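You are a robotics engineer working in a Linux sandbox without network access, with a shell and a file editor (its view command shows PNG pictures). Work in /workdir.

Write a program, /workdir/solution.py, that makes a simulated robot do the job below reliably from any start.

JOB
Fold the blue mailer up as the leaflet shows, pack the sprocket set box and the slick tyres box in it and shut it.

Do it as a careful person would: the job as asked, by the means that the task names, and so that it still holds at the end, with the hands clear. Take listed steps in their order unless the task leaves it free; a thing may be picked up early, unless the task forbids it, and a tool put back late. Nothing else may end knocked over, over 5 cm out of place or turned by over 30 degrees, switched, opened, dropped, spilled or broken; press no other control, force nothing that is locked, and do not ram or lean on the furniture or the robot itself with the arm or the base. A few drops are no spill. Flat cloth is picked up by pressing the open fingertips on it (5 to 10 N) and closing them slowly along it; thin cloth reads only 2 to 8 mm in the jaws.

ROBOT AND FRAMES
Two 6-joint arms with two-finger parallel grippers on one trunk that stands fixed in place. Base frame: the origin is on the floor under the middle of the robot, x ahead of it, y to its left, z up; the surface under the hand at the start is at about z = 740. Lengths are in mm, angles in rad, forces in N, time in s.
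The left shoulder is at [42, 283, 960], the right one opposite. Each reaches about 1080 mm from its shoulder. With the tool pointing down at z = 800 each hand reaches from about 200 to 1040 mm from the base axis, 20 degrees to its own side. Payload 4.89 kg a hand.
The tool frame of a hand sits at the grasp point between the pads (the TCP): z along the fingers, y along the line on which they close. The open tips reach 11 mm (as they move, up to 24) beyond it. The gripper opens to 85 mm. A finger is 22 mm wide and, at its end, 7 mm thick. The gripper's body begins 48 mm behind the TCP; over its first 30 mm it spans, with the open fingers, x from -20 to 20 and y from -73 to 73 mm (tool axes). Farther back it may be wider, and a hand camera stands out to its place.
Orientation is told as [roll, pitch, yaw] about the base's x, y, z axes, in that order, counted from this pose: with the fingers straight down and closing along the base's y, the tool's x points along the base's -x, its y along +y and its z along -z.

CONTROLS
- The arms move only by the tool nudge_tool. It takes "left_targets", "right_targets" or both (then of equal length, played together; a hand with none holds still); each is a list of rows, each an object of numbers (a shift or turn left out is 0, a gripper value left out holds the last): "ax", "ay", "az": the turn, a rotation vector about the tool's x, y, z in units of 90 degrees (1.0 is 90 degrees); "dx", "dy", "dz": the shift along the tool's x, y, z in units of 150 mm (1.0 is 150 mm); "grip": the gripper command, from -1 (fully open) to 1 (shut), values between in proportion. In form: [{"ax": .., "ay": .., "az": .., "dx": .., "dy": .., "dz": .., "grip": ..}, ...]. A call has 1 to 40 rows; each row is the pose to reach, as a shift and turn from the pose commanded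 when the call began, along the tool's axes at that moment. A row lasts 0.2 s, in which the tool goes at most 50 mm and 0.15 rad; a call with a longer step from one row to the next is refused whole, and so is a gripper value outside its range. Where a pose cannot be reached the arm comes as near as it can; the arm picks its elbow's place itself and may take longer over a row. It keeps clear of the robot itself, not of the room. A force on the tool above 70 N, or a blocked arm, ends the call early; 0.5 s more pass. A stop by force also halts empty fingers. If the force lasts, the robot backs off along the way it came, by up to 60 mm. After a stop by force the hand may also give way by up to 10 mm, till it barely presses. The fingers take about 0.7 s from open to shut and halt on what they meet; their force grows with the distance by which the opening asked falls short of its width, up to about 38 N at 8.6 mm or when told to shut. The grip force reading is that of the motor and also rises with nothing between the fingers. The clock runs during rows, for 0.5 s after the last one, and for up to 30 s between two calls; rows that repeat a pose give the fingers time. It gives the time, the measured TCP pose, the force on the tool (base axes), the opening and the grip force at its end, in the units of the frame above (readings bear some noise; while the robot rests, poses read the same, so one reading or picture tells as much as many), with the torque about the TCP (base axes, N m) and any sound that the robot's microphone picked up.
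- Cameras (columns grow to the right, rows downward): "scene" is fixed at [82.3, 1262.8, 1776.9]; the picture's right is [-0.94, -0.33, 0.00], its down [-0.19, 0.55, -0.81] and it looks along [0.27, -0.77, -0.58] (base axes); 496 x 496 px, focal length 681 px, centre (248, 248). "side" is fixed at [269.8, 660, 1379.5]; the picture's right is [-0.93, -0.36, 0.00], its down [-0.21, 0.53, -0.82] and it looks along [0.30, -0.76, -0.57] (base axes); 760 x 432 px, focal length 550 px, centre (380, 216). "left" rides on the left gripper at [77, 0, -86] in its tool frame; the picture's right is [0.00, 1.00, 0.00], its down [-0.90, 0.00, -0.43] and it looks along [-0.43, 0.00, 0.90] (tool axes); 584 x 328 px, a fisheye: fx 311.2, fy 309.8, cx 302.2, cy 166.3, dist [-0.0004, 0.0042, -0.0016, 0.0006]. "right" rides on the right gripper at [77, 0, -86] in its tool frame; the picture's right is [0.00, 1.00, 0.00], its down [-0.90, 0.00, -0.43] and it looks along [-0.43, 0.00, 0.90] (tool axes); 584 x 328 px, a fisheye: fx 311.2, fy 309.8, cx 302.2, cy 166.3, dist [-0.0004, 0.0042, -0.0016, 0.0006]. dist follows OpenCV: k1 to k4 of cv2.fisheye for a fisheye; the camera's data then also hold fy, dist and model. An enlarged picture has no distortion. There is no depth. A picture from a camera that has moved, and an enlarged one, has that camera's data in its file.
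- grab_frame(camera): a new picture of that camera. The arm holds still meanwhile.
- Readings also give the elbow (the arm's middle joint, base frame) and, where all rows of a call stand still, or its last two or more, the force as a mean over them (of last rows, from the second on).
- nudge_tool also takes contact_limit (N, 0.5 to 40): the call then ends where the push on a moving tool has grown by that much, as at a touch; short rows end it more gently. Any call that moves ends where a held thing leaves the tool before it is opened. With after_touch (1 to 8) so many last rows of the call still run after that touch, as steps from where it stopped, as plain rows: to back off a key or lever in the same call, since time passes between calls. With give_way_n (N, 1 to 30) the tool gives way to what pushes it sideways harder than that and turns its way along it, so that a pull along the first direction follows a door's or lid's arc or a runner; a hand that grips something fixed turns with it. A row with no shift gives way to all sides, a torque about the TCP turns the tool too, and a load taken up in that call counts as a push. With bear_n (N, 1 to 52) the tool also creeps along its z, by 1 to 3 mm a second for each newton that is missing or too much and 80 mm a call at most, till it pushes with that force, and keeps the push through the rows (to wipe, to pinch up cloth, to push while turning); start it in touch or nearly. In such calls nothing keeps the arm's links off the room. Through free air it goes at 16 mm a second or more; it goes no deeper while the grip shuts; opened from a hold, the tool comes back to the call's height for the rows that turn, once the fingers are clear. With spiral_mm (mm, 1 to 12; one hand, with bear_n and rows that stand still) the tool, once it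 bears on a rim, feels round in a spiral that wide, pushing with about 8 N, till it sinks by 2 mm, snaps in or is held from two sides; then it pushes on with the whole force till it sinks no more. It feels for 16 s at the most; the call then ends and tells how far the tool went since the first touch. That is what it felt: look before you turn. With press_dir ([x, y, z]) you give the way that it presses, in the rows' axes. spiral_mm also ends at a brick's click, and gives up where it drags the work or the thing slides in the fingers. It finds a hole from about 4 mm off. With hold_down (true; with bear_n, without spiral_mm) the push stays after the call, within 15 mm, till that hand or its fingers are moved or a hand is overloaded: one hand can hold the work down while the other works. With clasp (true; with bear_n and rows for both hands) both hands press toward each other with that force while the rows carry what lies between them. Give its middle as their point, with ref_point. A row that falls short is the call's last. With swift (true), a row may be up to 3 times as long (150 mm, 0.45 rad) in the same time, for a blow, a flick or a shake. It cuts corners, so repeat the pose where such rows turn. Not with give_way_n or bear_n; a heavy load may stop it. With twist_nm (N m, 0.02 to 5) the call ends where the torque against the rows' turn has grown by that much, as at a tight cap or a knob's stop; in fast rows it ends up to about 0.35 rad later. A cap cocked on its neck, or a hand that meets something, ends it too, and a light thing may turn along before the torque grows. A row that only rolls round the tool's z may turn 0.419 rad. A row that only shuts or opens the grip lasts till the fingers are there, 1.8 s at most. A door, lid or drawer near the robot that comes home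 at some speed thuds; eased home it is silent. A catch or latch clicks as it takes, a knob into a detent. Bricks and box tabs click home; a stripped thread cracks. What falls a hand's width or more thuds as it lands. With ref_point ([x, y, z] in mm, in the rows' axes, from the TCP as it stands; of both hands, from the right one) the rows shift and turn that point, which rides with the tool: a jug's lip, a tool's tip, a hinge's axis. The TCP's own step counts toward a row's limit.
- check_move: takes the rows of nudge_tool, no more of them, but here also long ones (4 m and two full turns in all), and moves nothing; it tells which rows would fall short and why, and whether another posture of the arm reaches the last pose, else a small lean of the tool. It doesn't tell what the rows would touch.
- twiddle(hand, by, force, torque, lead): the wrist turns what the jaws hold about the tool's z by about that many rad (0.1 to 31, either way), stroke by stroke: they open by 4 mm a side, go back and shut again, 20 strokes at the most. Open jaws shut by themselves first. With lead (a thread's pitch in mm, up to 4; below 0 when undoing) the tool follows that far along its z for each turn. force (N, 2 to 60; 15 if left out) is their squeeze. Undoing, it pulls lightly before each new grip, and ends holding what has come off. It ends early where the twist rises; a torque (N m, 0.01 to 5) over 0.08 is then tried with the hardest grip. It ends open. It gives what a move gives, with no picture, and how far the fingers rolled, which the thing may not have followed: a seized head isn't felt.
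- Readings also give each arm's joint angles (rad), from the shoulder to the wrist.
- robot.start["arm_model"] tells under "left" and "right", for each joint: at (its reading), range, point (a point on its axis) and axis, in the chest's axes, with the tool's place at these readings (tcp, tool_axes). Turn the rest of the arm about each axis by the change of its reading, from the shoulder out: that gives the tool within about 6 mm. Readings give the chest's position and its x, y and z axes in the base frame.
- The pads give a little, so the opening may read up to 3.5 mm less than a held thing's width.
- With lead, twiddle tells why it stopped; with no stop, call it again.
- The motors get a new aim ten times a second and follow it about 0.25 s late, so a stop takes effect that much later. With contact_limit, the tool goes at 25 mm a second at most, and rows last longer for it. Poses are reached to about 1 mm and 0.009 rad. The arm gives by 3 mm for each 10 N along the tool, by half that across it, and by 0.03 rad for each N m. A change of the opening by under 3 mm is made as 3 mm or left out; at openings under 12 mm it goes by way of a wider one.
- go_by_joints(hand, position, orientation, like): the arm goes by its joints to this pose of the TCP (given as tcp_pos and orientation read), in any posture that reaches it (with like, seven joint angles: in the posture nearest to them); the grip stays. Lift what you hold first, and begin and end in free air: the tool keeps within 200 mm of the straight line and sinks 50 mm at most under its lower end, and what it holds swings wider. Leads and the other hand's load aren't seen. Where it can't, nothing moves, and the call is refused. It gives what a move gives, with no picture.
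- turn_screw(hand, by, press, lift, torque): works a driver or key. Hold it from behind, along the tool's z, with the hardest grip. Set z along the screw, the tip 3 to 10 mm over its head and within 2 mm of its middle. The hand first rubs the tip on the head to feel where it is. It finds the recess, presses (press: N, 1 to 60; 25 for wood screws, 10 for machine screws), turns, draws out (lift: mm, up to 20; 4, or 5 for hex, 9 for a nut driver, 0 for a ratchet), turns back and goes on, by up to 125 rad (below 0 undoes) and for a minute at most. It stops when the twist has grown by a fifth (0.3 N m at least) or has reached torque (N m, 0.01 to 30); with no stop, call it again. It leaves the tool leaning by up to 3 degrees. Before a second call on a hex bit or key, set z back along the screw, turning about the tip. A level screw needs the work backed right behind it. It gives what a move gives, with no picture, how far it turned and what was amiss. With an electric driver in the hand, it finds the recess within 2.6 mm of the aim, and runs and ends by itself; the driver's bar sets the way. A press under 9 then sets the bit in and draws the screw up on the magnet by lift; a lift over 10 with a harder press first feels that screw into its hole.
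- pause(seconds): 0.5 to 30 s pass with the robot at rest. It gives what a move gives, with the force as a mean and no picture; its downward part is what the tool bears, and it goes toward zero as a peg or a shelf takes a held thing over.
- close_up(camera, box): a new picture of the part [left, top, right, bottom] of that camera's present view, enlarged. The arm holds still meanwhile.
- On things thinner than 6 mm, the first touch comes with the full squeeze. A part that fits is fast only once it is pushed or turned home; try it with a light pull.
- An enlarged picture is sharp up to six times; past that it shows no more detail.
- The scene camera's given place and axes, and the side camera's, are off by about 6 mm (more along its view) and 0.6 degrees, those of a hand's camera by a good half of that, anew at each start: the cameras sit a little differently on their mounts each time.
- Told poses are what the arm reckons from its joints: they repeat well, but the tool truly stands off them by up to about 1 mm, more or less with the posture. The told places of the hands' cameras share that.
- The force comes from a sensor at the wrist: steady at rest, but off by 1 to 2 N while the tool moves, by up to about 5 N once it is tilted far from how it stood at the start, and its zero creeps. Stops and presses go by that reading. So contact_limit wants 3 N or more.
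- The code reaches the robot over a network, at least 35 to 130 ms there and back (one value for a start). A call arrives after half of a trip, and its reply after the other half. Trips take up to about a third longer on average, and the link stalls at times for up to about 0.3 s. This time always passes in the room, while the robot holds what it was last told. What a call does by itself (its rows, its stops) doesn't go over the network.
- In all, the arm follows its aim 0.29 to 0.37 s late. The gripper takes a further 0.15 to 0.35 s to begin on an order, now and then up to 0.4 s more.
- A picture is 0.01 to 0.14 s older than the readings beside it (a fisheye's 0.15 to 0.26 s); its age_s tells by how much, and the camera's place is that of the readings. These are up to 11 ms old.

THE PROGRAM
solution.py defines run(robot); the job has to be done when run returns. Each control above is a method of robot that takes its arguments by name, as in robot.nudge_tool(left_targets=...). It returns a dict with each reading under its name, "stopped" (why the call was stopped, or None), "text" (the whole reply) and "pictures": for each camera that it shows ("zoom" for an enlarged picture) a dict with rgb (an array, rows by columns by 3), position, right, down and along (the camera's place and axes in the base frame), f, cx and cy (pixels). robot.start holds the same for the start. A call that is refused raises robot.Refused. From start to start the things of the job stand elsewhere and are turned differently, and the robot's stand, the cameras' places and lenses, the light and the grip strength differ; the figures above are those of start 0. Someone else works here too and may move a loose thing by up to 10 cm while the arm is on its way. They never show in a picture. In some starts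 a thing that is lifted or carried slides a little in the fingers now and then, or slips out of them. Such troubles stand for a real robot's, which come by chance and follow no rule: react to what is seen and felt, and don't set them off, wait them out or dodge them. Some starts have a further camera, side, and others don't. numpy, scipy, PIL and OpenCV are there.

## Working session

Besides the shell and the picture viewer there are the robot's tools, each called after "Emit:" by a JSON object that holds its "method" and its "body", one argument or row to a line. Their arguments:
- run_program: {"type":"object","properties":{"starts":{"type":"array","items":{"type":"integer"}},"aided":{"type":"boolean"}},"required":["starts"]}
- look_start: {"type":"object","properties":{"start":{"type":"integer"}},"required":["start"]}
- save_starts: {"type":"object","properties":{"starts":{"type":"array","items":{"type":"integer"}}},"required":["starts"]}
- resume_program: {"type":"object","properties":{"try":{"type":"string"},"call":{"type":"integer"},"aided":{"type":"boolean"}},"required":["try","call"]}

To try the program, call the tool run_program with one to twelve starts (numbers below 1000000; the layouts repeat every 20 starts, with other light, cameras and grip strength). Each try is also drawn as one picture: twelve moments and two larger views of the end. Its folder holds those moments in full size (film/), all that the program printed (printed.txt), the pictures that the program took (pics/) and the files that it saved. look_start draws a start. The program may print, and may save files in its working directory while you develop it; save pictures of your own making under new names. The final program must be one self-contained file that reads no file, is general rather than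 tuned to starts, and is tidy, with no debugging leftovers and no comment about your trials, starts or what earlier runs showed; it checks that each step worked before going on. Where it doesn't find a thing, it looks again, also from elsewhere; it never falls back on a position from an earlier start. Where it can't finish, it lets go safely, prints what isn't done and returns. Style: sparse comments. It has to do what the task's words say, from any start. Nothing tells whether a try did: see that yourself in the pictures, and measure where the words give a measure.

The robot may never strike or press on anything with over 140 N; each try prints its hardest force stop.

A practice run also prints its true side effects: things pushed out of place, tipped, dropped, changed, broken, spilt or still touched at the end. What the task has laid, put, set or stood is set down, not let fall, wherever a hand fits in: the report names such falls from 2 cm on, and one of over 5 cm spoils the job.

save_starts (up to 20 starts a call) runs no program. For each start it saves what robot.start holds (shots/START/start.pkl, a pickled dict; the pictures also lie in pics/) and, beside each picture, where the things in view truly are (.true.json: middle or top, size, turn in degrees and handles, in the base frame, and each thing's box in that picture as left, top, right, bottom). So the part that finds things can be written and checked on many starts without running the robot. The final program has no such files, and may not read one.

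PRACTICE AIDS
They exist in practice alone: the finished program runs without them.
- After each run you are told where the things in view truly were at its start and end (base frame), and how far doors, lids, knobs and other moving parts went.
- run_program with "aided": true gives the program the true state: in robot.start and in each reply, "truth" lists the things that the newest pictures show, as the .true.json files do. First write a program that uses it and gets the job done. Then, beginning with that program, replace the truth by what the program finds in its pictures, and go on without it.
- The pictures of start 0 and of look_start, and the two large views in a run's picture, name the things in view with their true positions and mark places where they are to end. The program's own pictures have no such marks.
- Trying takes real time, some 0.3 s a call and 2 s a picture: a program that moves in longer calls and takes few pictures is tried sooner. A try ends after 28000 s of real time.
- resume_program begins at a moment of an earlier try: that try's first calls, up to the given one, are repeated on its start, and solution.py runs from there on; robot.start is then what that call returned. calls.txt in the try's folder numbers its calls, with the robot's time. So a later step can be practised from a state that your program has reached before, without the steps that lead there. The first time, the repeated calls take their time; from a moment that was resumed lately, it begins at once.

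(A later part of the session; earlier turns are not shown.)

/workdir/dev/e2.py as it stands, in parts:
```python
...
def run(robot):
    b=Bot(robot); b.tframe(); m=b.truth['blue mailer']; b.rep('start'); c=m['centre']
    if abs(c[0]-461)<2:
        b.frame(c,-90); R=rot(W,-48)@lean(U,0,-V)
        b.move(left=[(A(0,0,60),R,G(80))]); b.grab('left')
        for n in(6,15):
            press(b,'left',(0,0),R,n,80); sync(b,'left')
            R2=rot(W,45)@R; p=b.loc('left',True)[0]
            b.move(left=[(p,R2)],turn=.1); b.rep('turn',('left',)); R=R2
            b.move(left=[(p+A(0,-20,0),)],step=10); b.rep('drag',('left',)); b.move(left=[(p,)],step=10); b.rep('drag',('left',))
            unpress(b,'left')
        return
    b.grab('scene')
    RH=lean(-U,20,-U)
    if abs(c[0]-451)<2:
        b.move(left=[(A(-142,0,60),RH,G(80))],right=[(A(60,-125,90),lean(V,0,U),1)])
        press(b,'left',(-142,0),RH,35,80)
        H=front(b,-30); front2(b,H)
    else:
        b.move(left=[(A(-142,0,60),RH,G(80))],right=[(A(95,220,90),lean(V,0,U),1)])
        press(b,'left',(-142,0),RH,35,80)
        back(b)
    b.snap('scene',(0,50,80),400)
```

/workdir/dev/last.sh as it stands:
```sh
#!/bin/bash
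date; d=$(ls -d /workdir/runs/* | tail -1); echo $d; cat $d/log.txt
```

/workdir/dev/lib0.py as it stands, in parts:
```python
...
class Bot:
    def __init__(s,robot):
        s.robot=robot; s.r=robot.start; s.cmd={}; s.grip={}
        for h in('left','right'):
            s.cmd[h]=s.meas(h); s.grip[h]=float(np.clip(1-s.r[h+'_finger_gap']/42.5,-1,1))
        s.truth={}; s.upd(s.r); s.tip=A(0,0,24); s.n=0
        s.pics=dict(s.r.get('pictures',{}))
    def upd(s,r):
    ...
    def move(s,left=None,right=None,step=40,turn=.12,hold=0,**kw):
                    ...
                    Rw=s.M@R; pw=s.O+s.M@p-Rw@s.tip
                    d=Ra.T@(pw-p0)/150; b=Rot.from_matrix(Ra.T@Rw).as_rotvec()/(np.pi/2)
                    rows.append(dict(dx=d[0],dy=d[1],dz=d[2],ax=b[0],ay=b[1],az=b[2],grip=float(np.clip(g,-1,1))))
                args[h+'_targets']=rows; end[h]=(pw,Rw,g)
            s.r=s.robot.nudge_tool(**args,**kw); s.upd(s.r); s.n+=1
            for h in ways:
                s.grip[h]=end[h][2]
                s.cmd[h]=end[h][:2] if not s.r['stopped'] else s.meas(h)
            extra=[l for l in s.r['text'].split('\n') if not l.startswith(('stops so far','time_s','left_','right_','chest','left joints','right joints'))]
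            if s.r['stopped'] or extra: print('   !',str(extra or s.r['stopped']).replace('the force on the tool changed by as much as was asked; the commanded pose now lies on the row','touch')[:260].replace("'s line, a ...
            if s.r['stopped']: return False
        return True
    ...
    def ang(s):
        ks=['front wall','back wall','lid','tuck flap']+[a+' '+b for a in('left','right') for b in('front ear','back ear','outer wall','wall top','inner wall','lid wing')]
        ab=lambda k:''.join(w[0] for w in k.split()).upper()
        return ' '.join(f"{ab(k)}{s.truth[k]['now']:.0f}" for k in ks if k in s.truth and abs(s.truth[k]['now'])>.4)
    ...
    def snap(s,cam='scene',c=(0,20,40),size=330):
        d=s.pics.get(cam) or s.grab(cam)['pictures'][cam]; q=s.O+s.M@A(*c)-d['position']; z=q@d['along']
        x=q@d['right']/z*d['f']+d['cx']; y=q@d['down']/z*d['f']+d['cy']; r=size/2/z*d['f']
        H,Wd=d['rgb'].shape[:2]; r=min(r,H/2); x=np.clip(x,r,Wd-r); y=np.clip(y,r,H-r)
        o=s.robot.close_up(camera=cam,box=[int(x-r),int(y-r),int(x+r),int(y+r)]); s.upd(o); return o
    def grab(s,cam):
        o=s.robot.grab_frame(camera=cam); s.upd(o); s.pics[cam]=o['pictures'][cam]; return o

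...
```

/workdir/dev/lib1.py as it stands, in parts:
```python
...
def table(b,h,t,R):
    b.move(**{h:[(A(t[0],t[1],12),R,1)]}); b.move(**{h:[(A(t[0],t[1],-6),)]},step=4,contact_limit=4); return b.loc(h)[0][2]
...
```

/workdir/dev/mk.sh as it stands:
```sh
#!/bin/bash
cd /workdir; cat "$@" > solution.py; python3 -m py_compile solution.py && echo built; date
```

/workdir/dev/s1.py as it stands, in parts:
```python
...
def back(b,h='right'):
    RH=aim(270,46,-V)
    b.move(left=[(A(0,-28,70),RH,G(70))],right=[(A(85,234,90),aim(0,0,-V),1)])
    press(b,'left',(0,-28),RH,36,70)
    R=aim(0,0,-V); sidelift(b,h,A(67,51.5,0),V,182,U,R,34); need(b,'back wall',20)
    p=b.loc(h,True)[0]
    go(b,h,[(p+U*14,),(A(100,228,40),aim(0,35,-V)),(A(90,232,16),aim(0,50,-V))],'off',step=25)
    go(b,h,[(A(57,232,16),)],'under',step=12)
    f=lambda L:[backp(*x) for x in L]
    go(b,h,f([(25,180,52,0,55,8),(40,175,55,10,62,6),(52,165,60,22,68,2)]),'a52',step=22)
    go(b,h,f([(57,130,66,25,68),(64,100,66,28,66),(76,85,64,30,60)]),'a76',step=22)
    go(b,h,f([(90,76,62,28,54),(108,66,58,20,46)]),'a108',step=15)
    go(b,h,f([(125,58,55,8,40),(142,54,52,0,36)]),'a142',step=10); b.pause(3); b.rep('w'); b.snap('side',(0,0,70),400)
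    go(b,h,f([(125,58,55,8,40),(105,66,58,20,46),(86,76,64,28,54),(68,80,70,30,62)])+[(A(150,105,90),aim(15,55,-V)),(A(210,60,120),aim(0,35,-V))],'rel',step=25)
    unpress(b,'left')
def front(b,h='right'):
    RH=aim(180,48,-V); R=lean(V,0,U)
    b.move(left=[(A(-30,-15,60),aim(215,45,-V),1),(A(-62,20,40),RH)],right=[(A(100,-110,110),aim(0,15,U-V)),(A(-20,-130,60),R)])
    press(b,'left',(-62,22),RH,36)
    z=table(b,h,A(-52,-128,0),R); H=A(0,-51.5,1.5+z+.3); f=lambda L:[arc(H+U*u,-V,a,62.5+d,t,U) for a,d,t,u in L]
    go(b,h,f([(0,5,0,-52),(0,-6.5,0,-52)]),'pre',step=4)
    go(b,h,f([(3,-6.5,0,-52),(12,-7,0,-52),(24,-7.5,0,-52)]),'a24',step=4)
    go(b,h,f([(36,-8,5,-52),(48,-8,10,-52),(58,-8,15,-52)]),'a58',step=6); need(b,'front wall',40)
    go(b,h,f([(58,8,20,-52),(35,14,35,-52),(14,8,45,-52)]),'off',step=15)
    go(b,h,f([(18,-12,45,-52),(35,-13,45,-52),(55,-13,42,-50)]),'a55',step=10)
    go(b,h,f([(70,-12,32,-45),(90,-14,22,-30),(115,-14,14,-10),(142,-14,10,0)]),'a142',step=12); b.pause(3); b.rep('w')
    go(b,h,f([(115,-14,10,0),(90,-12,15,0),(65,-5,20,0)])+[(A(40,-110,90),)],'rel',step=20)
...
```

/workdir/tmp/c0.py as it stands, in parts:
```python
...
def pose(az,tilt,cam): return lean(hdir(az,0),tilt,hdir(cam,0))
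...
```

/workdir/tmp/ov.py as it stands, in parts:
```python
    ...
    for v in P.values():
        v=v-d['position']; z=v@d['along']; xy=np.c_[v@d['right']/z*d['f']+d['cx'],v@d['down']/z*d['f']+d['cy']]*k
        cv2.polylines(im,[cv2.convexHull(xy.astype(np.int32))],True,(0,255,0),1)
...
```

```bash
cd /workdir && dev/last.sh
```

```text
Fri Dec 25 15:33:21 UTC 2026
/workdir/runs/018_start13
   ! ["stopped in row 4 (left hand): touch"]
hold t7/17 L[0.5 -21.9 4. ] e[0.4 0.5 -1.3] F[-2.9 0.7 34.6] M[0. 0. 1.] -83.0 0 |
   ! ["stopped in row 5 (right hand): touch"]
bear t13/33 R[71.1 234.7 0.9] e[-6.2 1.2 0.3] F[4.2 -0.2 -1. ] M[0. 0. 1.] -83.0 0 |
lift t14/37 R[70.4 231.1 25.1] e[1. -0.7 -0.8] F[4. -0.3 -1.9] M[0. 0. 1.] -82.0 0 | BW5 L3
lift t16/41 R[69.7 222.7 58.6] e[0.7 -0.9 -1.3] F[3.3 0.2 -1.8] M[0. 0. 1.] -82.0 0 | BW12 L9
lift t17/45 R[69. 202.5 101.2] e[0.7 0.1 -1.2] F[3.9 1.1 -1.6] M[-1. 0.1 1. ] -82.0 0 | BW24 L12 TF1
off t20/54 R[89.4 231.4 15.8] e[-0.6 -0.6 -0.2] F[1.2 0.4 0.9] M[-1. 0.1 1. ] -82.0 0 | BW4 L-1 TF1
under t21/58 R[59. 232. 15.4] e[2. 0. -0.6] F[9. 1.4 0.7] M[-1. 0.1 1. ] -81.0 0 | BW4 L-1 TF1
a52 t24/66 R[58.9 165.5 120.1] e[-0.6 -0.7 -1.1] F[2.1 -1.1 0.3] M[-1. 0.1 1. ] -81.0 0 | BW5 TF1
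a76 t26/71 R[63.4 83.6 74.3] e[-0.8 0.1 -0.7] F[0.8 -0.5 0.1] M[-1. 0.1 1. ] -81.0 0 | BW5 TF1
a108 t27/75 R[50.1 42.7 67.7] e[-0.9 -0.5 -0.3] F[1.1 1.1 0.5] M[-1. 0.1 1. ] -81.0 0 | BW5 TF1
a142 t29/80 R[45.3 20.4 39.5] e[-0.9 -0.4 -0.8] F[1.3 0.2 0.7] M[-1. 0.1 1. ] -81.0 0 | BW5 TF1
w t33/87 L[-0.7 -21.5 4. ] e[-0.8 0.9 -1.3] F[-5.2 -0.1 35.4] R[45.6 20.7 39.4] e[-0.6 -0.2 -0.9] F[1.3 0.4 0.7] M[-1. 0.1 1. ] -81.0 0 | BW5 TF1
rel t36/99 R[209.5 59.5 119.1] e[-0.5 -0.5 -0.9] F[1.3 -0.1 0.9] M[-1. 0.1 1. ] -81.0 0 | BW5 TF1
   ! ['stopped in row 2 (left hand): the held thing left the tool; the commanded pose is now the measured one']
   ! ["stopped in row 4 (left hand): touch"]
hold t46/119 L[-61.7 21.7 6.5] e[-0.1 -0.1 -0.1] F[0.3 -3.4 36.6] M[0. 0. 1.] -82.0 0 | BW5 TF1
   ! ["stopped in row 5 (right hand): touch"]
pre t50/129 R[-52.5 -119.1 0.4] e[-0.5 -4.3 -0.3] F[-0.8 -11.3 1.8] M[0. 0. 1.] -82.0 0 | BW5 TF1
a24 t52/134 R[-51.9 -114.1 22.2] e[0.1 -4.4 -1. ] F[-0.1 -12. -0.9] M[0.1 1. 1. ] -81.0 0 | FW20 BW5 TF1
a58 t54/140 R[-52. -92.5 49. ] e[-0. -3.7 3.2] F[1.2 -11.8 8.4] M[0.1 1. 1. ] -81.0 0 | FW53 BW5 TF1
off t56/145 R[-52. -126. 12.6] e[0. -0.5 0. ] F[1.1 -1.8 0.7] M[0.1 1. 1. ] -81.0 0 | FW22 BW5 TF1
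a55 t58/151 R[-50. -87.6 36.6] e[-0. -0.9 -0.4] F[0.4 -4.2 -2.8] M[0.1 1. 1. ] -81.0 0 | FW57 BW5 TF1
a142 t61/159 R[-1.3 -22.3 33.4] e[-1.3 -0.8 1.4] F[-3.2 -4.8 2.9] M[0.1 1. 1. ] -81.0 0 | FW135 BW5 TF1 LFE-1 RFE-1
w t65/167 L[-61.9 22.9 6.7] e[-0.2 1.1 0.1] F[1.1 0.4 36.1] R[-1. -21.9 33.2] e[-1. -0.5 1.2] F[-2.7 -4.1 2.4] M[0.1 1. 1. ] -81.0 0 | FW136 BW5 TF1 LFE-2 RFE-2
rel t67/175 R[39.7 -109.8 89.7] e[-0.3 0.2 -0.3] F[0.7 -1.3 -1. ] M[0.1 1. 1. ] -81.0 0 | FW77 BW5 TF1 LFE-1 RFE-1
e100 t76/197 R[80.2 -9.6 16.2] e[-0.2 -0.3 0.2] F[2.7 -1. 1. ] M[0.2 1. 1. ] -81.0 0 | FW82 BW5 TF1 LFE-1 RFE97
etop t78/201 R[55.9 -24.5 15.7] e[-0.2 0.1 -0.3] F[2.7 1.2 1. ] M[0.2 1. 1. ] -81.0 0 | FW74 BW5 TF1 LFE-1 RFE147
w t81/211 R[55.9 -24.5 15.7] e[-0.2 0.1 -0.3] F[1.9 1.4 1.3] M[0. 0. 1.] -81.0 0 | FW74 BW5 TF1 LFE-1 RFE147
rel t84/218 R[159.7 -12.3 45. ] e[-0.3 -0.3 -0. ] F[0.6 0.6 0.7] M[0. 0. 1.] -81.0 0 | FW74 BW5 TF1 LFE-1 RFE84
e100 t88/229 R[80.2 9.7 16.1] e[-0.2 0.4 0.1] F[1.8 0.1 0.7] M[0. 0. 1.] -81.0 0 | FW74 BW5 TF1 LFE-1 RFE84
etop t90/232 R[56.2 24.2 15.8] e[0.1 -0.4 -0.2] F[1.6 -0.8 0.7] M[0. 0. 1.] -81.0 0 | FW74 BW5 TF1 LFE-1 RFE84
w t93/239 R[56. 24.4 15.9] e[-0.1 -0.2 -0.1] F[1.6 -0.7 0.9] M[0. 0. 1.] -81.0 0 | FW74 BW5 TF1 LFE-1 RFE84
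rel t96/245 R[159.5 11.7 44.2] e[-0.5 -0.3 -0.8] F[1. 0.6 1.3] M[0. 0. 1.] -81.0 0 | FW74 BW5 TF1 LFE-1 RFE84
```

```bash
cd /workdir
cat > dev/a_bot.py <<'E'
import re
import numpy as np
import cv2
from scipy.spatial.transform import Rotation

U, V, W = np.eye(3)
HANDS = ('left', 'right')
TABLE_Z = 740.0
TIP = 24.0          # shut fingertips beyond the TCP


class Trouble(Exception):
    pass


def vec(*a):
    return np.array(a, float)


def unit(v):
    return np.asarray(v, float) / np.linalg.norm(v)


def rot(axis, deg):
    return Rotation.from_rotvec(unit(axis) * np.radians(deg)).as_matrix()


def cs(deg):
    return np.cos(np.radians(deg)), np.sin(np.radians(deg))


def grip(gap):
    return 1 - gap / 42.5


def short(gap):
    """How much the fingertips draw back at this opening."""
    return TIP + 33.1 - np.sqrt(57.5 ** 2 - (gap / 2 - 5.65) ** 2)


def aim(az, tilt, cam=-V):
    """Tool axes of a hand that leans by tilt toward azimuth az, its camera toward cam."""
    (ca, sa), (ct, st) = cs(az), cs(tilt)
    z = -vec(ca * st, sa * st, ct)
    x = unit(cam - z * (z @ cam))
    return np.c_[x, np.cross(z, x), z]


def corner(R, n, gap=0):
    """From the fingertip corner that meets a face with normal n to the tip point."""
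    side = np.clip(n @ R / .15, -1, 1)
    return R @ vec(11 * side[0], (7.3 + gap / 2) * side[1], short(gap))


class Arms:
    """Moves the fingertips in a work frame that lies on the table."""

    def __init__(self, robot):
        self.robot, self.read = robot, robot.start
        self.cmd = {h: self.measured(h) for h in HANDS}
        self.grip = {h: float(np.clip(grip(self.read[h + '_finger_gap']), -1, 1)) for h in HANDS}
        self.set_frame((0, 0, 0))

    def set_frame(self, pose):
        self.pose = np.array(pose, float)
        self.origin, self.axes = vec(pose[0], pose[1], TABLE_Z), rot(W, pose[2])

    def measured(self, h):
        R = Rotation.from_euler('xyz', self.read[h + '_orientation']).as_matrix() @ np.diag([-1., 1., -1.])
        return np.array(self.read[h + '_tcp_pos'], float), R

    def local(self, p, R):
        return (p + R[:, 2] * TIP - self.origin) @ self.axes, self.axes.T @ R

    def at(self, h):
        return self.local(*self.measured(h))[0]

    def aimed(self, h):
        return self.local(*self.cmd[h])

    def force(self, h):
        return np.array(self.read[h + '_ft_force']) @ self.axes

    def gap(self, h):
        return self.read[h + '_finger_gap']

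    def call(self, name, **args):
        self.read = getattr(self.robot, name)(**args)
        return self.read

    def pause(self, seconds):
        self.call('pause', seconds=seconds)

    def rows(self, ways, step, turn):
        """Way points (tip, axes, grip; None keeps the last) cut into rows."""
        now = {h: self.aimed(h) + (self.grip[h],) for h in ways}
        rows = {h: [] for h in ways}
        for k in range(max(map(len, ways.values()))):
            legs, n = {}, 1
            for h, way in ways.items():
                point = way[min(k, len(way) - 1)]
                to = [old if new is None else new for old, new in zip(now[h], tuple(point) + (None, None))]
                spin = Rotation.from_matrix(now[h][1].T @ to[1]).as_rotvec()
                n = max(n, np.linalg.norm(to[0] - now[h][0]) / step, np.linalg.norm(spin) / turn)
                legs[h] = to, spin
            n = int(np.ceil(n - 1e-6))
            for h, (to, spin) in legs.items():
                p, R, g = now[h]
                for f in np.arange(1, n + 1) / n:
                    rows[h].append((p + (to[0] - p) * f, R @ Rotation.from_rotvec(spin * f).as_matrix(), g + (to[2] - g) * f))
                now[h] = to
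        return rows

    def move(self, ways, step=40, turn=.13, dwell=0, carrying=False, **options):
        """Plays the ways of one or both hands; True if it ended at a touch that was asked for."""
        rows = {h: r + r[-1:] * round(dwell / .2) for h, r in self.rows(ways, step, turn).items()}
        while any(rows.values()):
            args, ends = {}, {}
            for h in rows:
                p0, R0 = self.cmd[h]
                args[h + '_targets'] = []
                for tip, R, g in rows[h][:40]:
                    R = self.axes @ R
                    p = self.origin + self.axes @ tip - R[:, 2] * TIP
                    shift, spin = (p - p0) @ R0 / 150, Rotation.from_matrix(R0.T @ R).as_rotvec() / (np.pi / 2)
                    args[h + '_targets'].append(dict(zip(('dx', 'dy', 'dz', 'ax', 'ay', 'az', 'grip'),
                                                         map(float, (*shift, *spin, np.clip(g, -1, 1))))))
                    ends[h] = p, R
            reply = self.call('nudge_tool', **args, **options)
            stop, fell_short = reply['stopped'], 'out of reach' in reply['text']
            row = re.search(r'stopped in row (\d+)', reply['text'])
            done = int(row.group(1)) if stop and row else 40
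            for h in rows:
                self.grip[h] = rows[h][:done][-1][2]
                self.cmd[h] = self.measured(h) if stop or fell_short else ends[h]
                if 'bear_n' in options and not stop:
                    self.cmd[h] = self.measured(h)[0] - .3 * np.array(reply[h + '_ft_force']), ends[h][1]
            if fell_short:
                raise Trouble('a pose is out of reach')
            if stop and 'held thing' in stop and not carrying:
                rows = {h: [(self.aimed(h) + (self.grip[h],))] for h in rows} | {} if False else rows
                rest = {h: r[done - 1:] for h, r in rows.items()}
                rows = self.rows(rest, max(step, 45), .14)
                continue
            if stop and 'as much as was asked' in stop:
                return True
            if stop:
                raise Trouble(stop)
            rows = {h: r[40:] for h, r in rows.items()}
        return False

    def go(self, h, *way, **options):
        return self.move({h: way}, **options)

    def touch_down(self, h, p, R, gap=0, top=0.):
        """Lowers the fingertips onto a level surface at about z = top; gives the error of that height."""
        o = corner(R, W, gap)
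        tip = vec(p[0], p[1], top + o[2]) + R[:, 2] * short(gap) * vec(1, 1, 0)
        self.go(h, (tip + W * 9, R, grip(gap)))
        if not self.go(h, (tip - W * 7,), step=4, contact_limit=4):
            raise Trouble('felt nothing under the fingers')
        return self.at(h)[2] - tip[2]

    def press(self, h, p, R, gap=0, newton=36, top=3.):
        error = self.touch_down(h, p, R, gap, top)
        self.go(h, (None,), dwell=.6, bear_n=newton, hold_down=True, press_dir=list(-W @ R))
        return error

    def lift_off(self, h, height=35):
        self.cmd[h] = self.measured(h)[0] - .3 * np.array(self.read[h + '_ft_force']), self.cmd[h][1]
        self.go(h, (self.aimed(h)[0] + W * height,), step=18)
E
sed -i '/if False else rows/d' dev/a_bot.py
cat > dev/z_dbg.py <<'E'


import time, builtins
np.set_printoptions(precision=1, suppress=True, linewidth=200)
LOG = open('log.txt', 'w'); T0 = time.time(); TRUTH = {}; NC = [0]
def print(*a):
    LOG.write(' '.join(str(x) for x in a) + '\n'); LOG.flush()
def upd(r):
    for t in r.get('truth', []) or []: TRUTH[t['name'].replace('blue mailer ', '')] = t
_call = Arms.call
def call(self, name, **k):
    r = _call(self, name, **k); upd(r); NC[0] += 1
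    x = [l for l in r['text'].split('\n') if not l.startswith(('stops so far', 'time_s', 'left_', 'right_', 'chest', 'left joints', 'right joints')) and 'as much as was asked' not in l and l.strip()]
    if x and name not in ('close_up', 'grab_frame'): print('   !', NC[0], str(x)[:230])
    return r
Arms.call = call
def ang():
    ks = ['front wall', 'back wall', 'lid', 'tuck flap'] + [a + ' ' + b for a in ('left', 'right') for b in ('front ear', 'back ear', 'outer wall', 'wall top', 'inner wall', 'lid wing')]
    ab = lambda k: ''.join(w[0] for w in k.split()).upper(); o = []
    for k in ks:
        if k in TRUTH and abs(TRUTH[k]['now'] - LAST.get(k, 0)) > .9: o.append(f"{ab(k)}{TRUTH[k]['now']:.0f}"); LAST[k] = TRUTH[k]['now']
    return ' '.join(o)
LAST = {}
def rep(a, tag, *hs):
    m = TRUTH.get('blue mailer'); t = f"{tag} #{NC[0]} t{a.read['time_s']:.0f}"
    for h in hs: t += f" {h[0].upper()}{a.at(h)} F{a.force(h)}" + (f" g{a.gap(h):.1f}" if a.gap(h) > 1 else '')
    if m: t += f" M{((np.array(m['centre']) - a.origin) @ a.axes).round().astype(int)} {m['yaw'] - a.pose[2]:.0f} {m['tilt']} | " + ang()
    print(' '.join(t.replace('[ ', '[').replace('[ ', '[').split()))
def tframe(a):
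    m = TRUTH['blue mailer']; a.set_frame((*m['centre'][:2], m['yaw']))
def need(a, k, lo):
    if k in TRUTH and TRUTH[k]['now'] < lo: rep(a, 'FAIL'); raise Trouble(k)
CAMS = {}
def snap(a, cam='side', c=(0, 0, 60), size=380):
    if cam not in CAMS: CAMS[cam] = a.robot.start.get('pictures', {}).get(cam) or a.call('grab_frame', camera=cam)['pictures'][cam]
    d = CAMS[cam]; q = a.origin + a.axes @ vec(*c) - d['position']; z = q @ d['along']
    x = q @ d['right'] / z * d['f'] + d['cx']; y = q @ d['down'] / z * d['f'] + d['cy']; r = size / 2 / z * d['f']
    H, Wd = d['rgb'].shape[:2]; r = min(r, H / 2); x = np.clip(x, r, Wd - r); y = np.clip(y, r, H - r)
    return a.call('close_up', camera=cam, box=[int(x - r), int(y - r), int(x + r), int(y + r)])
E
cat > dev/c_fold.py <<'E'


def hands(s):
    """The hand on side s of the mailer and the other one."""
    return HANDS[::-1] if s > 0 else HANDS


def lean(s, tilt):
    return aim(90 - 90 * s, tilt)


def on_panel(hinge, out, angle, radius, R, gap=0, clear=0):
    """Way point with a fingertip on the outer face of a panel that is raised by angle."""
    c, s = cs(angle)
    n = out * s - W * c
    return hinge + (out * c + W * s) * radius + n * (1.5 + clear) + corner(R, n, gap), R, grip(gap)


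def drag_up(a, h, hinge, out, radius, n, R, angle):
    """Bears on the side edge (normal n) of a flat panel and takes it up by friction."""
    def at(deg):
        c, s = cs(deg)
        return hinge + (out * c + W * s) * radius + corner(R, n) + n * 3
    up = W * (a.touch_down(h, at(0) + n * 2, R) + .3)
    a.go(h, (at(0) + up,), dwell=1.6, bear_n=6, press_dir=list(-n @ R))
    rep(a, 'bear', h)
    shift = up + n * ((a.aimed(h)[0] - at(0)) @ n)
    a.go(h, *[(at(d) + shift - n * min(d, 40) * .04,) for d in [1, 2.5, 5, 8, 11, 15, *np.arange(20, angle + 1, 5)]], dwell=1.2)
    rep(a, 'lift', h)
    a.go(h, (a.aimed(h)[0] + n * 16,))


def hold_base(a, s):
    """The hand on side s presses the base down near that side."""
    a.press(hands(s)[0], (s * 62, 22), lean(s, 48))


def back_wall(a):
    h, hold = 'right', aim(270, 46)

    def at(angle, radius, u, az, tilt, clear=0):
        return on_panel(vec(u, 51.5, 1.5), V, angle, radius, aim(az, tilt), clear=clear)
    a.move({'left': [(vec(0, -28, 70), hold, grip(70))], h: [(vec(85, 234, 90), lean(1, 0), 1)]})
    a.press('left', (0, -28), hold, 70)
    drag_up(a, h, vec(67, 51.5, 0), V, 182, U, lean(1, 0), 45)
    a.go(h, (vec(100, 222, 50), lean(1, 35)), (vec(90, 232, 16), lean(1, 50)), step=25)
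    rep(a, 'off', h); need(a, 'back wall', 9)
    a.go(h, (vec(56, 232, 16),), step=12)
    a.go(h, at(25, 180, 52, 0, 55, 8), at(40, 175, 55, 10, 62, 6), at(52, 165, 60, 22, 68, 2), step=22)
    rep(a, 'a52', h)
    a.go(h, at(57, 130, 66, 25, 68), at(64, 100, 66, 28, 66), at(76, 85, 64, 30, 60), step=22)
    rep(a, 'a76', h)
    a.go(h, at(90, 76, 62, 28, 54), at(108, 66, 58, 20, 46), at(125, 58, 55, 8, 40), at(144, 54, 52, 0, 36), step=14, dwell=5)
    rep(a, 'a144', *HANDS); snap(a)
    a.go(h, at(125, 58, 55, 8, 40), at(105, 66, 58, 20, 46), at(86, 76, 64, 28, 54), at(68, 80, 70, 30, 62),
         (vec(150, 105, 90), aim(15, 55)), (vec(210, 60, 120), lean(1, 35)), step=25)
    rep(a, 'rel')
    a.lift_off('left')


def front_wall(a):
    h = 'right'

    def at(angle, radius, tilt, u=-52, edge=False):
        R = aim(270, tilt, U)
        c, s = cs(angle)
        lead = -V * cs(tilt)[0] - W * cs(tilt)[1]
        return vec(u, -51.5 - radius * c - 1.5 * s, 1.5 + dz + radius * s - 1.5 * c) + corner(R, lead), R
    a.move({'left': [(vec(-30, -15, 60), aim(215, 45), 1), (vec(-62, 20, 40), lean(-1, 48))],
            h: [(vec(100, -110, 110), aim(0, 15, U - V)), (vec(-20, -130, 60), aim(0, 0, U))]})
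    hold_base(a, -1)
    dz = a.touch_down(h, (-52, -128), aim(0, 0, U)) + .3
    a.go(h, at(0, 67, 0), at(0, 56, 0), at(0, 56, 0), at(3, 56, 0), at(12, 55.5, 0), at(24, 55, 0), step=4)
    a.go(h, at(36, 54.5, 5), at(48, 54.5, 10), at(58, 54.5, 15), step=6, dwell=1)
    rep(a, 'a58', h)
    a.go(h, at(58, 70, 20), at(35, 76, 35), at(14, 70, 45), step=15)
    rep(a, 'off', h); need(a, 'front wall', 18)
    a.go(h, at(18, 50, 45), at(35, 49, 45), at(55, 49, 42, -50), at(70, 50, 32, -45), at(90, 48, 22, -30),
         at(115, 48, 14, -10), at(147, 48, 10, 0), step=11)
    a.pause(5.5)
    rep(a, 'a147', h)
    a.go(h, at(115, 48, 10, 0), at(90, 50, 15, 0), at(65, 57, 20, 0), (vec(40, -110, 90),), (vec(170, -110, 90), lean(1, 30)), step=30)
    rep(a, 'rel')


def ear(a, s, k, wall=82, over=160):
    """Folds in the ear on side s of the front (k = -1) or back (k = 1) wall."""
    h, R = hands(s)[0], lean(s, 50)
    cw, sw = cs(wall)
    inward = vec(0, -k * sw, cw)

    def at(angle):
        c, t = cs(angle)
        n = s * U * t - inward * c
        p = vec(s * 80, k * (51.5 + 16 * cw), 0) + (s * U * c + inward * t) * 34 + n * 1.5 + corner(R, n)
        return (vec(p[0], p[1], 16),)
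    v = at(-14)[0][1]
    a.go(h, (vec(s * 175, v, 50), R, 1), (vec(s * 145, v, 20),), at(-14), step=35)
    a.go(h, *map(at, (0, 25, 50, 75, 100, 125, 145, over)), step=12, dwell=4.4)
    rep(a, 'ear', h)
    a.go(h, at(130), at(100), at(75), (vec(s * 112, k * 12, 18),), (vec(s * 160, k * 12, 35),), step=25)
    rep(a, 'rel')


def side_wall(a, s):
    h, out = hands(s)[0], s * U
    a.go(h, (vec(s * 195, -65, 50), lean(s, 0), 1))
    drag_up(a, h, vec(s * 83.2, -46.5, 0), out, 112, -V, lean(s, 0), 80)
    a.go(h, (vec(s * 170, -80, 120),), (vec(s * 250, -60, 80), lean(s, 35), grip(52)), (vec(s * 245, 0, 52),))
    rep(a, 'off', h)


def roll(a, s):
    h, out, gap = hands(s)[0], s * U, 52
    foot, top = vec(s * 83.2, 0, 1.5), vec(s * 83.2, 0, 64.6)

    def at(angle, radius, tilt, hinge=foot):
        R = lean(s, tilt)
        c, t = cs(angle)
        return hinge + (out * c + W * t) * radius + (out * t - W * c) * 1.5 + corner(R, out, gap), R, grip(gap)

    def astride(gap, z):
        return vec(s * (86.5 - gap / 2), 0, z - short(gap)), lean(s, 0), grip(gap)
    a.go(h, at(28, 122, 35), at(45, 120, 35), at(60, 118, 28), at(75, 118, 18), at(90, 118, 8), step=18)
    rep(a, 'up', h)
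    a.go(h, at(110, 55, 0, top), at(135, 55, 0, top), step=12); rep(a, 'r45', h)
    a.go(h, at(160, 56, 0, top), at(180, 56, 0, top), step=12); rep(a, 'r90', h); snap(a)
    a.go(h, astride(52, 46), step=8); rep(a, 'down', h)
    a.go(h, astride(50, 30), step=8); rep(a, 'down', h); snap(a)
    a.go(h, astride(40, 24), astride(30, 20), step=3); rep(a, 'g30', h)
    a.go(h, astride(20, 18), astride(14, 18), step=2); rep(a, 'g14', h)
    p = astride(10, 18)[0] - out * 1.5
    a.go(h, (p, None, 1), dwell=.6); rep(a, 'shut', h); snap(a)
    a.go(h, (p, None, grip(26)), dwell=.6); rep(a, 'open', h)
    a.go(h, (p + W * 90,), step=25); rep(a, 'away', h); snap(a)
E
cat > dev/e4.py <<'E'
def run(robot):
    a = Arms(robot); upd(robot.start); tframe(a)
    try:
        back_wall(a); tframe(a); front_wall(a); tframe(a)
        ear(a, 1, -1); ear(a, 1, 1); snap(a)
        a.go('right', (vec(200, 0, 120), lean(1, 48))); a.lift_off('left'); tframe(a)
        a.move({'left': [(vec(-100, 0, 110),), (vec(-190, -60, 80),)], 'right': [(vec(120, 10, 125),), (vec(62, 10, 100),)]})
        rep(a, 'end')
    except Trouble as e: print('Trouble', e)
E
dev/mk.sh dev/a_bot.py dev/z_dbg.py dev/c_fold.py dev/e4.py
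```

```text
built
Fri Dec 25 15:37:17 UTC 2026
```

```bash
cd /workdir && ls && cat dev/a_bot.py dev/z_dbg.py
```

```text
__pycache__
dev
pics
runs
shots
solution.py
start0
tmp
import re
import numpy as np
import cv2
from scipy.spatial.transform import Rotation

U, V, W = np.eye(3)
HANDS = ('left', 'right')
TABLE_Z = 740.0
TIP = 24.0          # shut fingertips beyond the TCP


class Trouble(Exception):
    pass


def vec(*a):
    return np.array(a, float)


def unit(v):
    return np.asarray(v, float) / np.linalg.norm(v)


def rot(axis, deg):
    return Rotation.from_rotvec(unit(axis) * np.radians(deg)).as_matrix()


def cs(deg):
    return np.cos(np.radians(deg)), np.sin(np.radians(deg))


def grip(gap):
    return 1 - gap / 42.5


def short(gap):
    """How much the fingertips draw back at this opening."""
    return TIP + 33.1 - np.sqrt(57.5 ** 2 - (gap / 2 - 5.65) ** 2)


def aim(az, tilt, cam=-V):
    """Tool axes of a hand that leans by tilt toward azimuth az, its camera toward cam."""
    (ca, sa), (ct, st) = cs(az), cs(tilt)
    z = -vec(ca * st, sa * st, ct)
    x = unit(cam - z * (z @ cam))
    return np.c_[x, np.cross(z, x), z]


def corner(R, n, gap=0):
    """From the fingertip corner that meets a face with normal n to the tip point."""
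    side = np.clip(n @ R / .15, -1, 1)
    return R @ vec(11 * side[0], (7.3 + gap / 2) * side[1], short(gap))


class Arms:
    """Moves the fingertips in a work frame that lies on the table."""

    def __init__(self, robot):
        self.robot, self.read = robot, robot.start
        self.cmd = {h: self.measured(h) for h in HANDS}
        self.grip = {h: float(np.clip(grip(self.read[h + '_finger_gap']), -1, 1)) for h in HANDS}
        self.set_frame((0, 0, 0))

    def set_frame(self, pose):
        self.pose = np.array(pose, float)
        self.origin, self.axes = vec(pose[0], pose[1], TABLE_Z), rot(W, pose[2])

    def measured(self, h):
        R = Rotation.from_euler('xyz', self.read[h + '_orientation']).as_matrix() @ np.diag([-1., 1., -1.])
        return np.array(self.read[h + '_tcp_pos'], float), R

    def local(self, p, R):
        return (p + R[:, 2] * TIP - self.origin) @ self.axes, self.axes.T @ R

    def at(self, h):
        return self.local(*self.measured(h))[0]

    def aimed(self, h):
        return self.local(*self.cmd[h])

    def force(self, h):
        return np.array(self.read[h + '_ft_force']) @ self.axes

    def gap(self, h):
        return self.read[h + '_finger_gap']

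    def call(self, name, **args):
        self.read = getattr(self.robot, name)(**args)
        return self.read

    def pause(self, seconds):
        self.call('pause', seconds=seconds)

    def rows(self, ways, step, turn):
        """Way points (tip, axes, grip; None keeps the last) cut into rows."""
        now = {h: self.aimed(h) + (self.grip[h],) for h in ways}
        rows = {h: [] for h in ways}
        for k in range(max(map(len, ways.values()))):
            legs, n = {}, 1
            for h, way in ways.items():
                point = way[min(k, len(way) - 1)]
                to = [old if new is None else new for old, new in zip(now[h], tuple(point) + (None, None))]
                spin = Rotation.from_matrix(now[h][1].T @ to[1]).as_rotvec()
                n = max(n, np.linalg.norm(to[0] - now[h][0]) / step, np.linalg.norm(spin) / turn)
                legs[h] = to, spin
            n = int(np.ceil(n - 1e-6))
            for h, (to, spin) in legs.items():
                p, R, g = now[h]
                for f in np.arange(1, n + 1) / n:
                    rows[h].append((p + (to[0] - p) * f, R @ Rotation.from_rotvec(spin * f).as_matrix(), g + (to[2] - g) * f))
                now[h] = to
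        return rows

    def move(self, ways, step=40, turn=.13, dwell=0, carrying=False, **options):
        """Plays the ways of one or both hands; True if it ended at a touch that was asked for."""
        rows = {h: r + r[-1:] * round(dwell / .2) for h, r in self.rows(ways, step, turn).items()}
        while any(rows.values()):
            args, ends = {}, {}
            for h in rows:
                p0, R0 = self.cmd[h]
                args[h + '_targets'] = []
                for tip, R, g in rows[h][:40]:
                    R = self.axes @ R
                    p = self.origin + self.axes @ tip - R[:, 2] * TIP
                    shift, spin = (p - p0) @ R0 / 150, Rotation.from_matrix(R0.T @ R).as_rotvec() / (np.pi / 2)
                    args[h + '_targets'].append(dict(zip(('dx', 'dy', 'dz', 'ax', 'ay', 'az', 'grip'),
                                                         map(float, (*shift, *spin, np.clip(g, -1, 1))))))
                    ends[h] = p, R
            reply = self.call('nudge_tool', **args, **options)
            stop, fell_short = reply['stopped'], 'out of reach' in reply['text']
            row = re.search(r'stopped in row (\d+)', reply['text'])
            done = int(row.group(1)) if stop and row else 40
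            for h in rows:
                self.grip[h] = rows[h][:done][-1][2]
                self.cmd[h] = self.measured(h) if stop or fell_short else ends[h]
                if 'bear_n' in options and not stop:
                    self.cmd[h] = self.measured(h)[0] - .3 * np.array(reply[h + '_ft_force']), ends[h][1]
            if fell_short:
                raise Trouble('a pose is out of reach')
            if stop and 'held thing' in stop and not carrying:
                rest = {h: r[done - 1:] for h, r in rows.items()}
                rows = self.rows(rest, max(step, 45), .14)
                continue
            if stop and 'as much as was asked' in stop:
                return True
            if stop:
                raise Trouble(stop)
            rows = {h: r[40:] for h, r in rows.items()}
        return False

    def go(self, h, *way, **options):
        return self.move({h: way}, **options)

    def touch_down(self, h, p, R, gap=0, top=0.):
        """Lowers the fingertips onto a level surface at about z = top; gives the error of that height."""
        o = corner(R, W, gap)
        tip = vec(p[0], p[1], top + o[2]) + R[:, 2] * short(gap) * vec(1, 1, 0)
        self.go(h, (tip + W * 9, R, grip(gap)))
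        if not self.go(h, (tip - W * 7,), step=4, contact_limit=4):
            raise Trouble('felt nothing under the fingers')
        return self.at(h)[2] - tip[2]

    def press(self, h, p, R, gap=0, newton=36, top=3.):
        error = self.touch_down(h, p, R, gap, top)
        self.go(h, (None,), dwell=.6, bear_n=newton, hold_down=True, press_dir=list(-W @ R))
        return error

    def lift_off(self, h, height=35):
        self.cmd[h] = self.measured(h)[0] - .3 * np.array(self.read[h + '_ft_force']), self.cmd[h][1]
        self.go(h, (self.aimed(h)[0] + W * height,), step=18)


import time, builtins
np.set_printoptions(precision=1, suppress=True, linewidth=200)
LOG = open('log.txt', 'w'); T0 = time.time(); TRUTH = {}; NC = [0]
def print(*a):
    LOG.write(' '.join(str(x) for x in a) + '\n'); LOG.flush()
def upd(r):
    for t in r.get('truth', []) or []: TRUTH[t['name'].replace('blue mailer ', '')] = t
_call = Arms.call
def call(self, name, **k):
    r = _call(self, name, **k); upd(r); NC[0] += 1
    x = [l for l in r['text'].split('\n') if not l.startswith(('stops so far', 'time_s', 'left_', 'right_', 'chest', 'left joints', 'right joints')) and 'as much as was asked' not in l and l.strip()]
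    if x and name not in ('close_up', 'grab_frame'): print('   !', NC[0], str(x)[:230])
    return r
Arms.call = call
def ang():
    ks = ['front wall', 'back wall', 'lid', 'tuck flap'] + [a + ' ' + b for a in ('left', 'right') for b in ('front ear', 'back ear', 'outer wall', 'wall top', 'inner wall', 'lid wing')]
    ab = lambda k: ''.join(w[0] for w in k.split()).upper(); o = []
    for k in ks:
        if k in TRUTH and abs(TRUTH[k]['now'] - LAST.get(k, 0)) > .9: o.append(f"{ab(k)}{TRUTH[k]['now']:.0f}"); LAST[k] = TRUTH[k]['now']
    return ' '.join(o)
LAST = {}
def rep(a, tag, *hs):
    m = TRUTH.get('blue mailer'); t = f"{tag} #{NC[0]} t{a.read['time_s']:.0f}"
    for h in hs: t += f" {h[0].upper()}{a.at(h)} F{a.force(h)}" + (f" g{a.gap(h):.1f}" if a.gap(h) > 1 else '')
    if m: t += f" M{((np.array(m['centre']) - a.origin) @ a.axes).round().astype(int)} {m['yaw'] - a.pose[2]:.0f} {m['tilt']} | " + ang()
    print(' '.join(t.replace('[ ', '[').replace('[ ', '[').split()))
def tframe(a):
    m = TRUTH['blue mailer']; a.set_frame((*m['centre'][:2], m['yaw']))
def need(a, k, lo):
    if k in TRUTH and TRUTH[k]['now'] < lo: rep(a, 'FAIL'); raise Trouble(k)
CAMS = {}
def snap(a, cam='side', c=(0, 0, 60), size=380):
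    if cam not in CAMS: CAMS[cam] = a.robot.start.get('pictures', {}).get(cam) or a.call('grab_frame', camera=cam)['pictures'][cam]
    d = CAMS[cam]; q = a.origin + a.axes @ vec(*c) - d['position']; z = q @ d['along']
    x = q @ d['right'] / z * d['f'] + d['cx']; y = q @ d['down'] / z * d['f'] + d['cy']; r = size / 2 / z * d['f']
    H, Wd = d['rgb'].shape[:2]; r = min(r, H / 2); x = np.clip(x, r, Wd - r); y = np.clip(y, r, H - r)
    return a.call('close_up', camera=cam, box=[int(x - r), int(y - r), int(x + r), int(y + r)])
```

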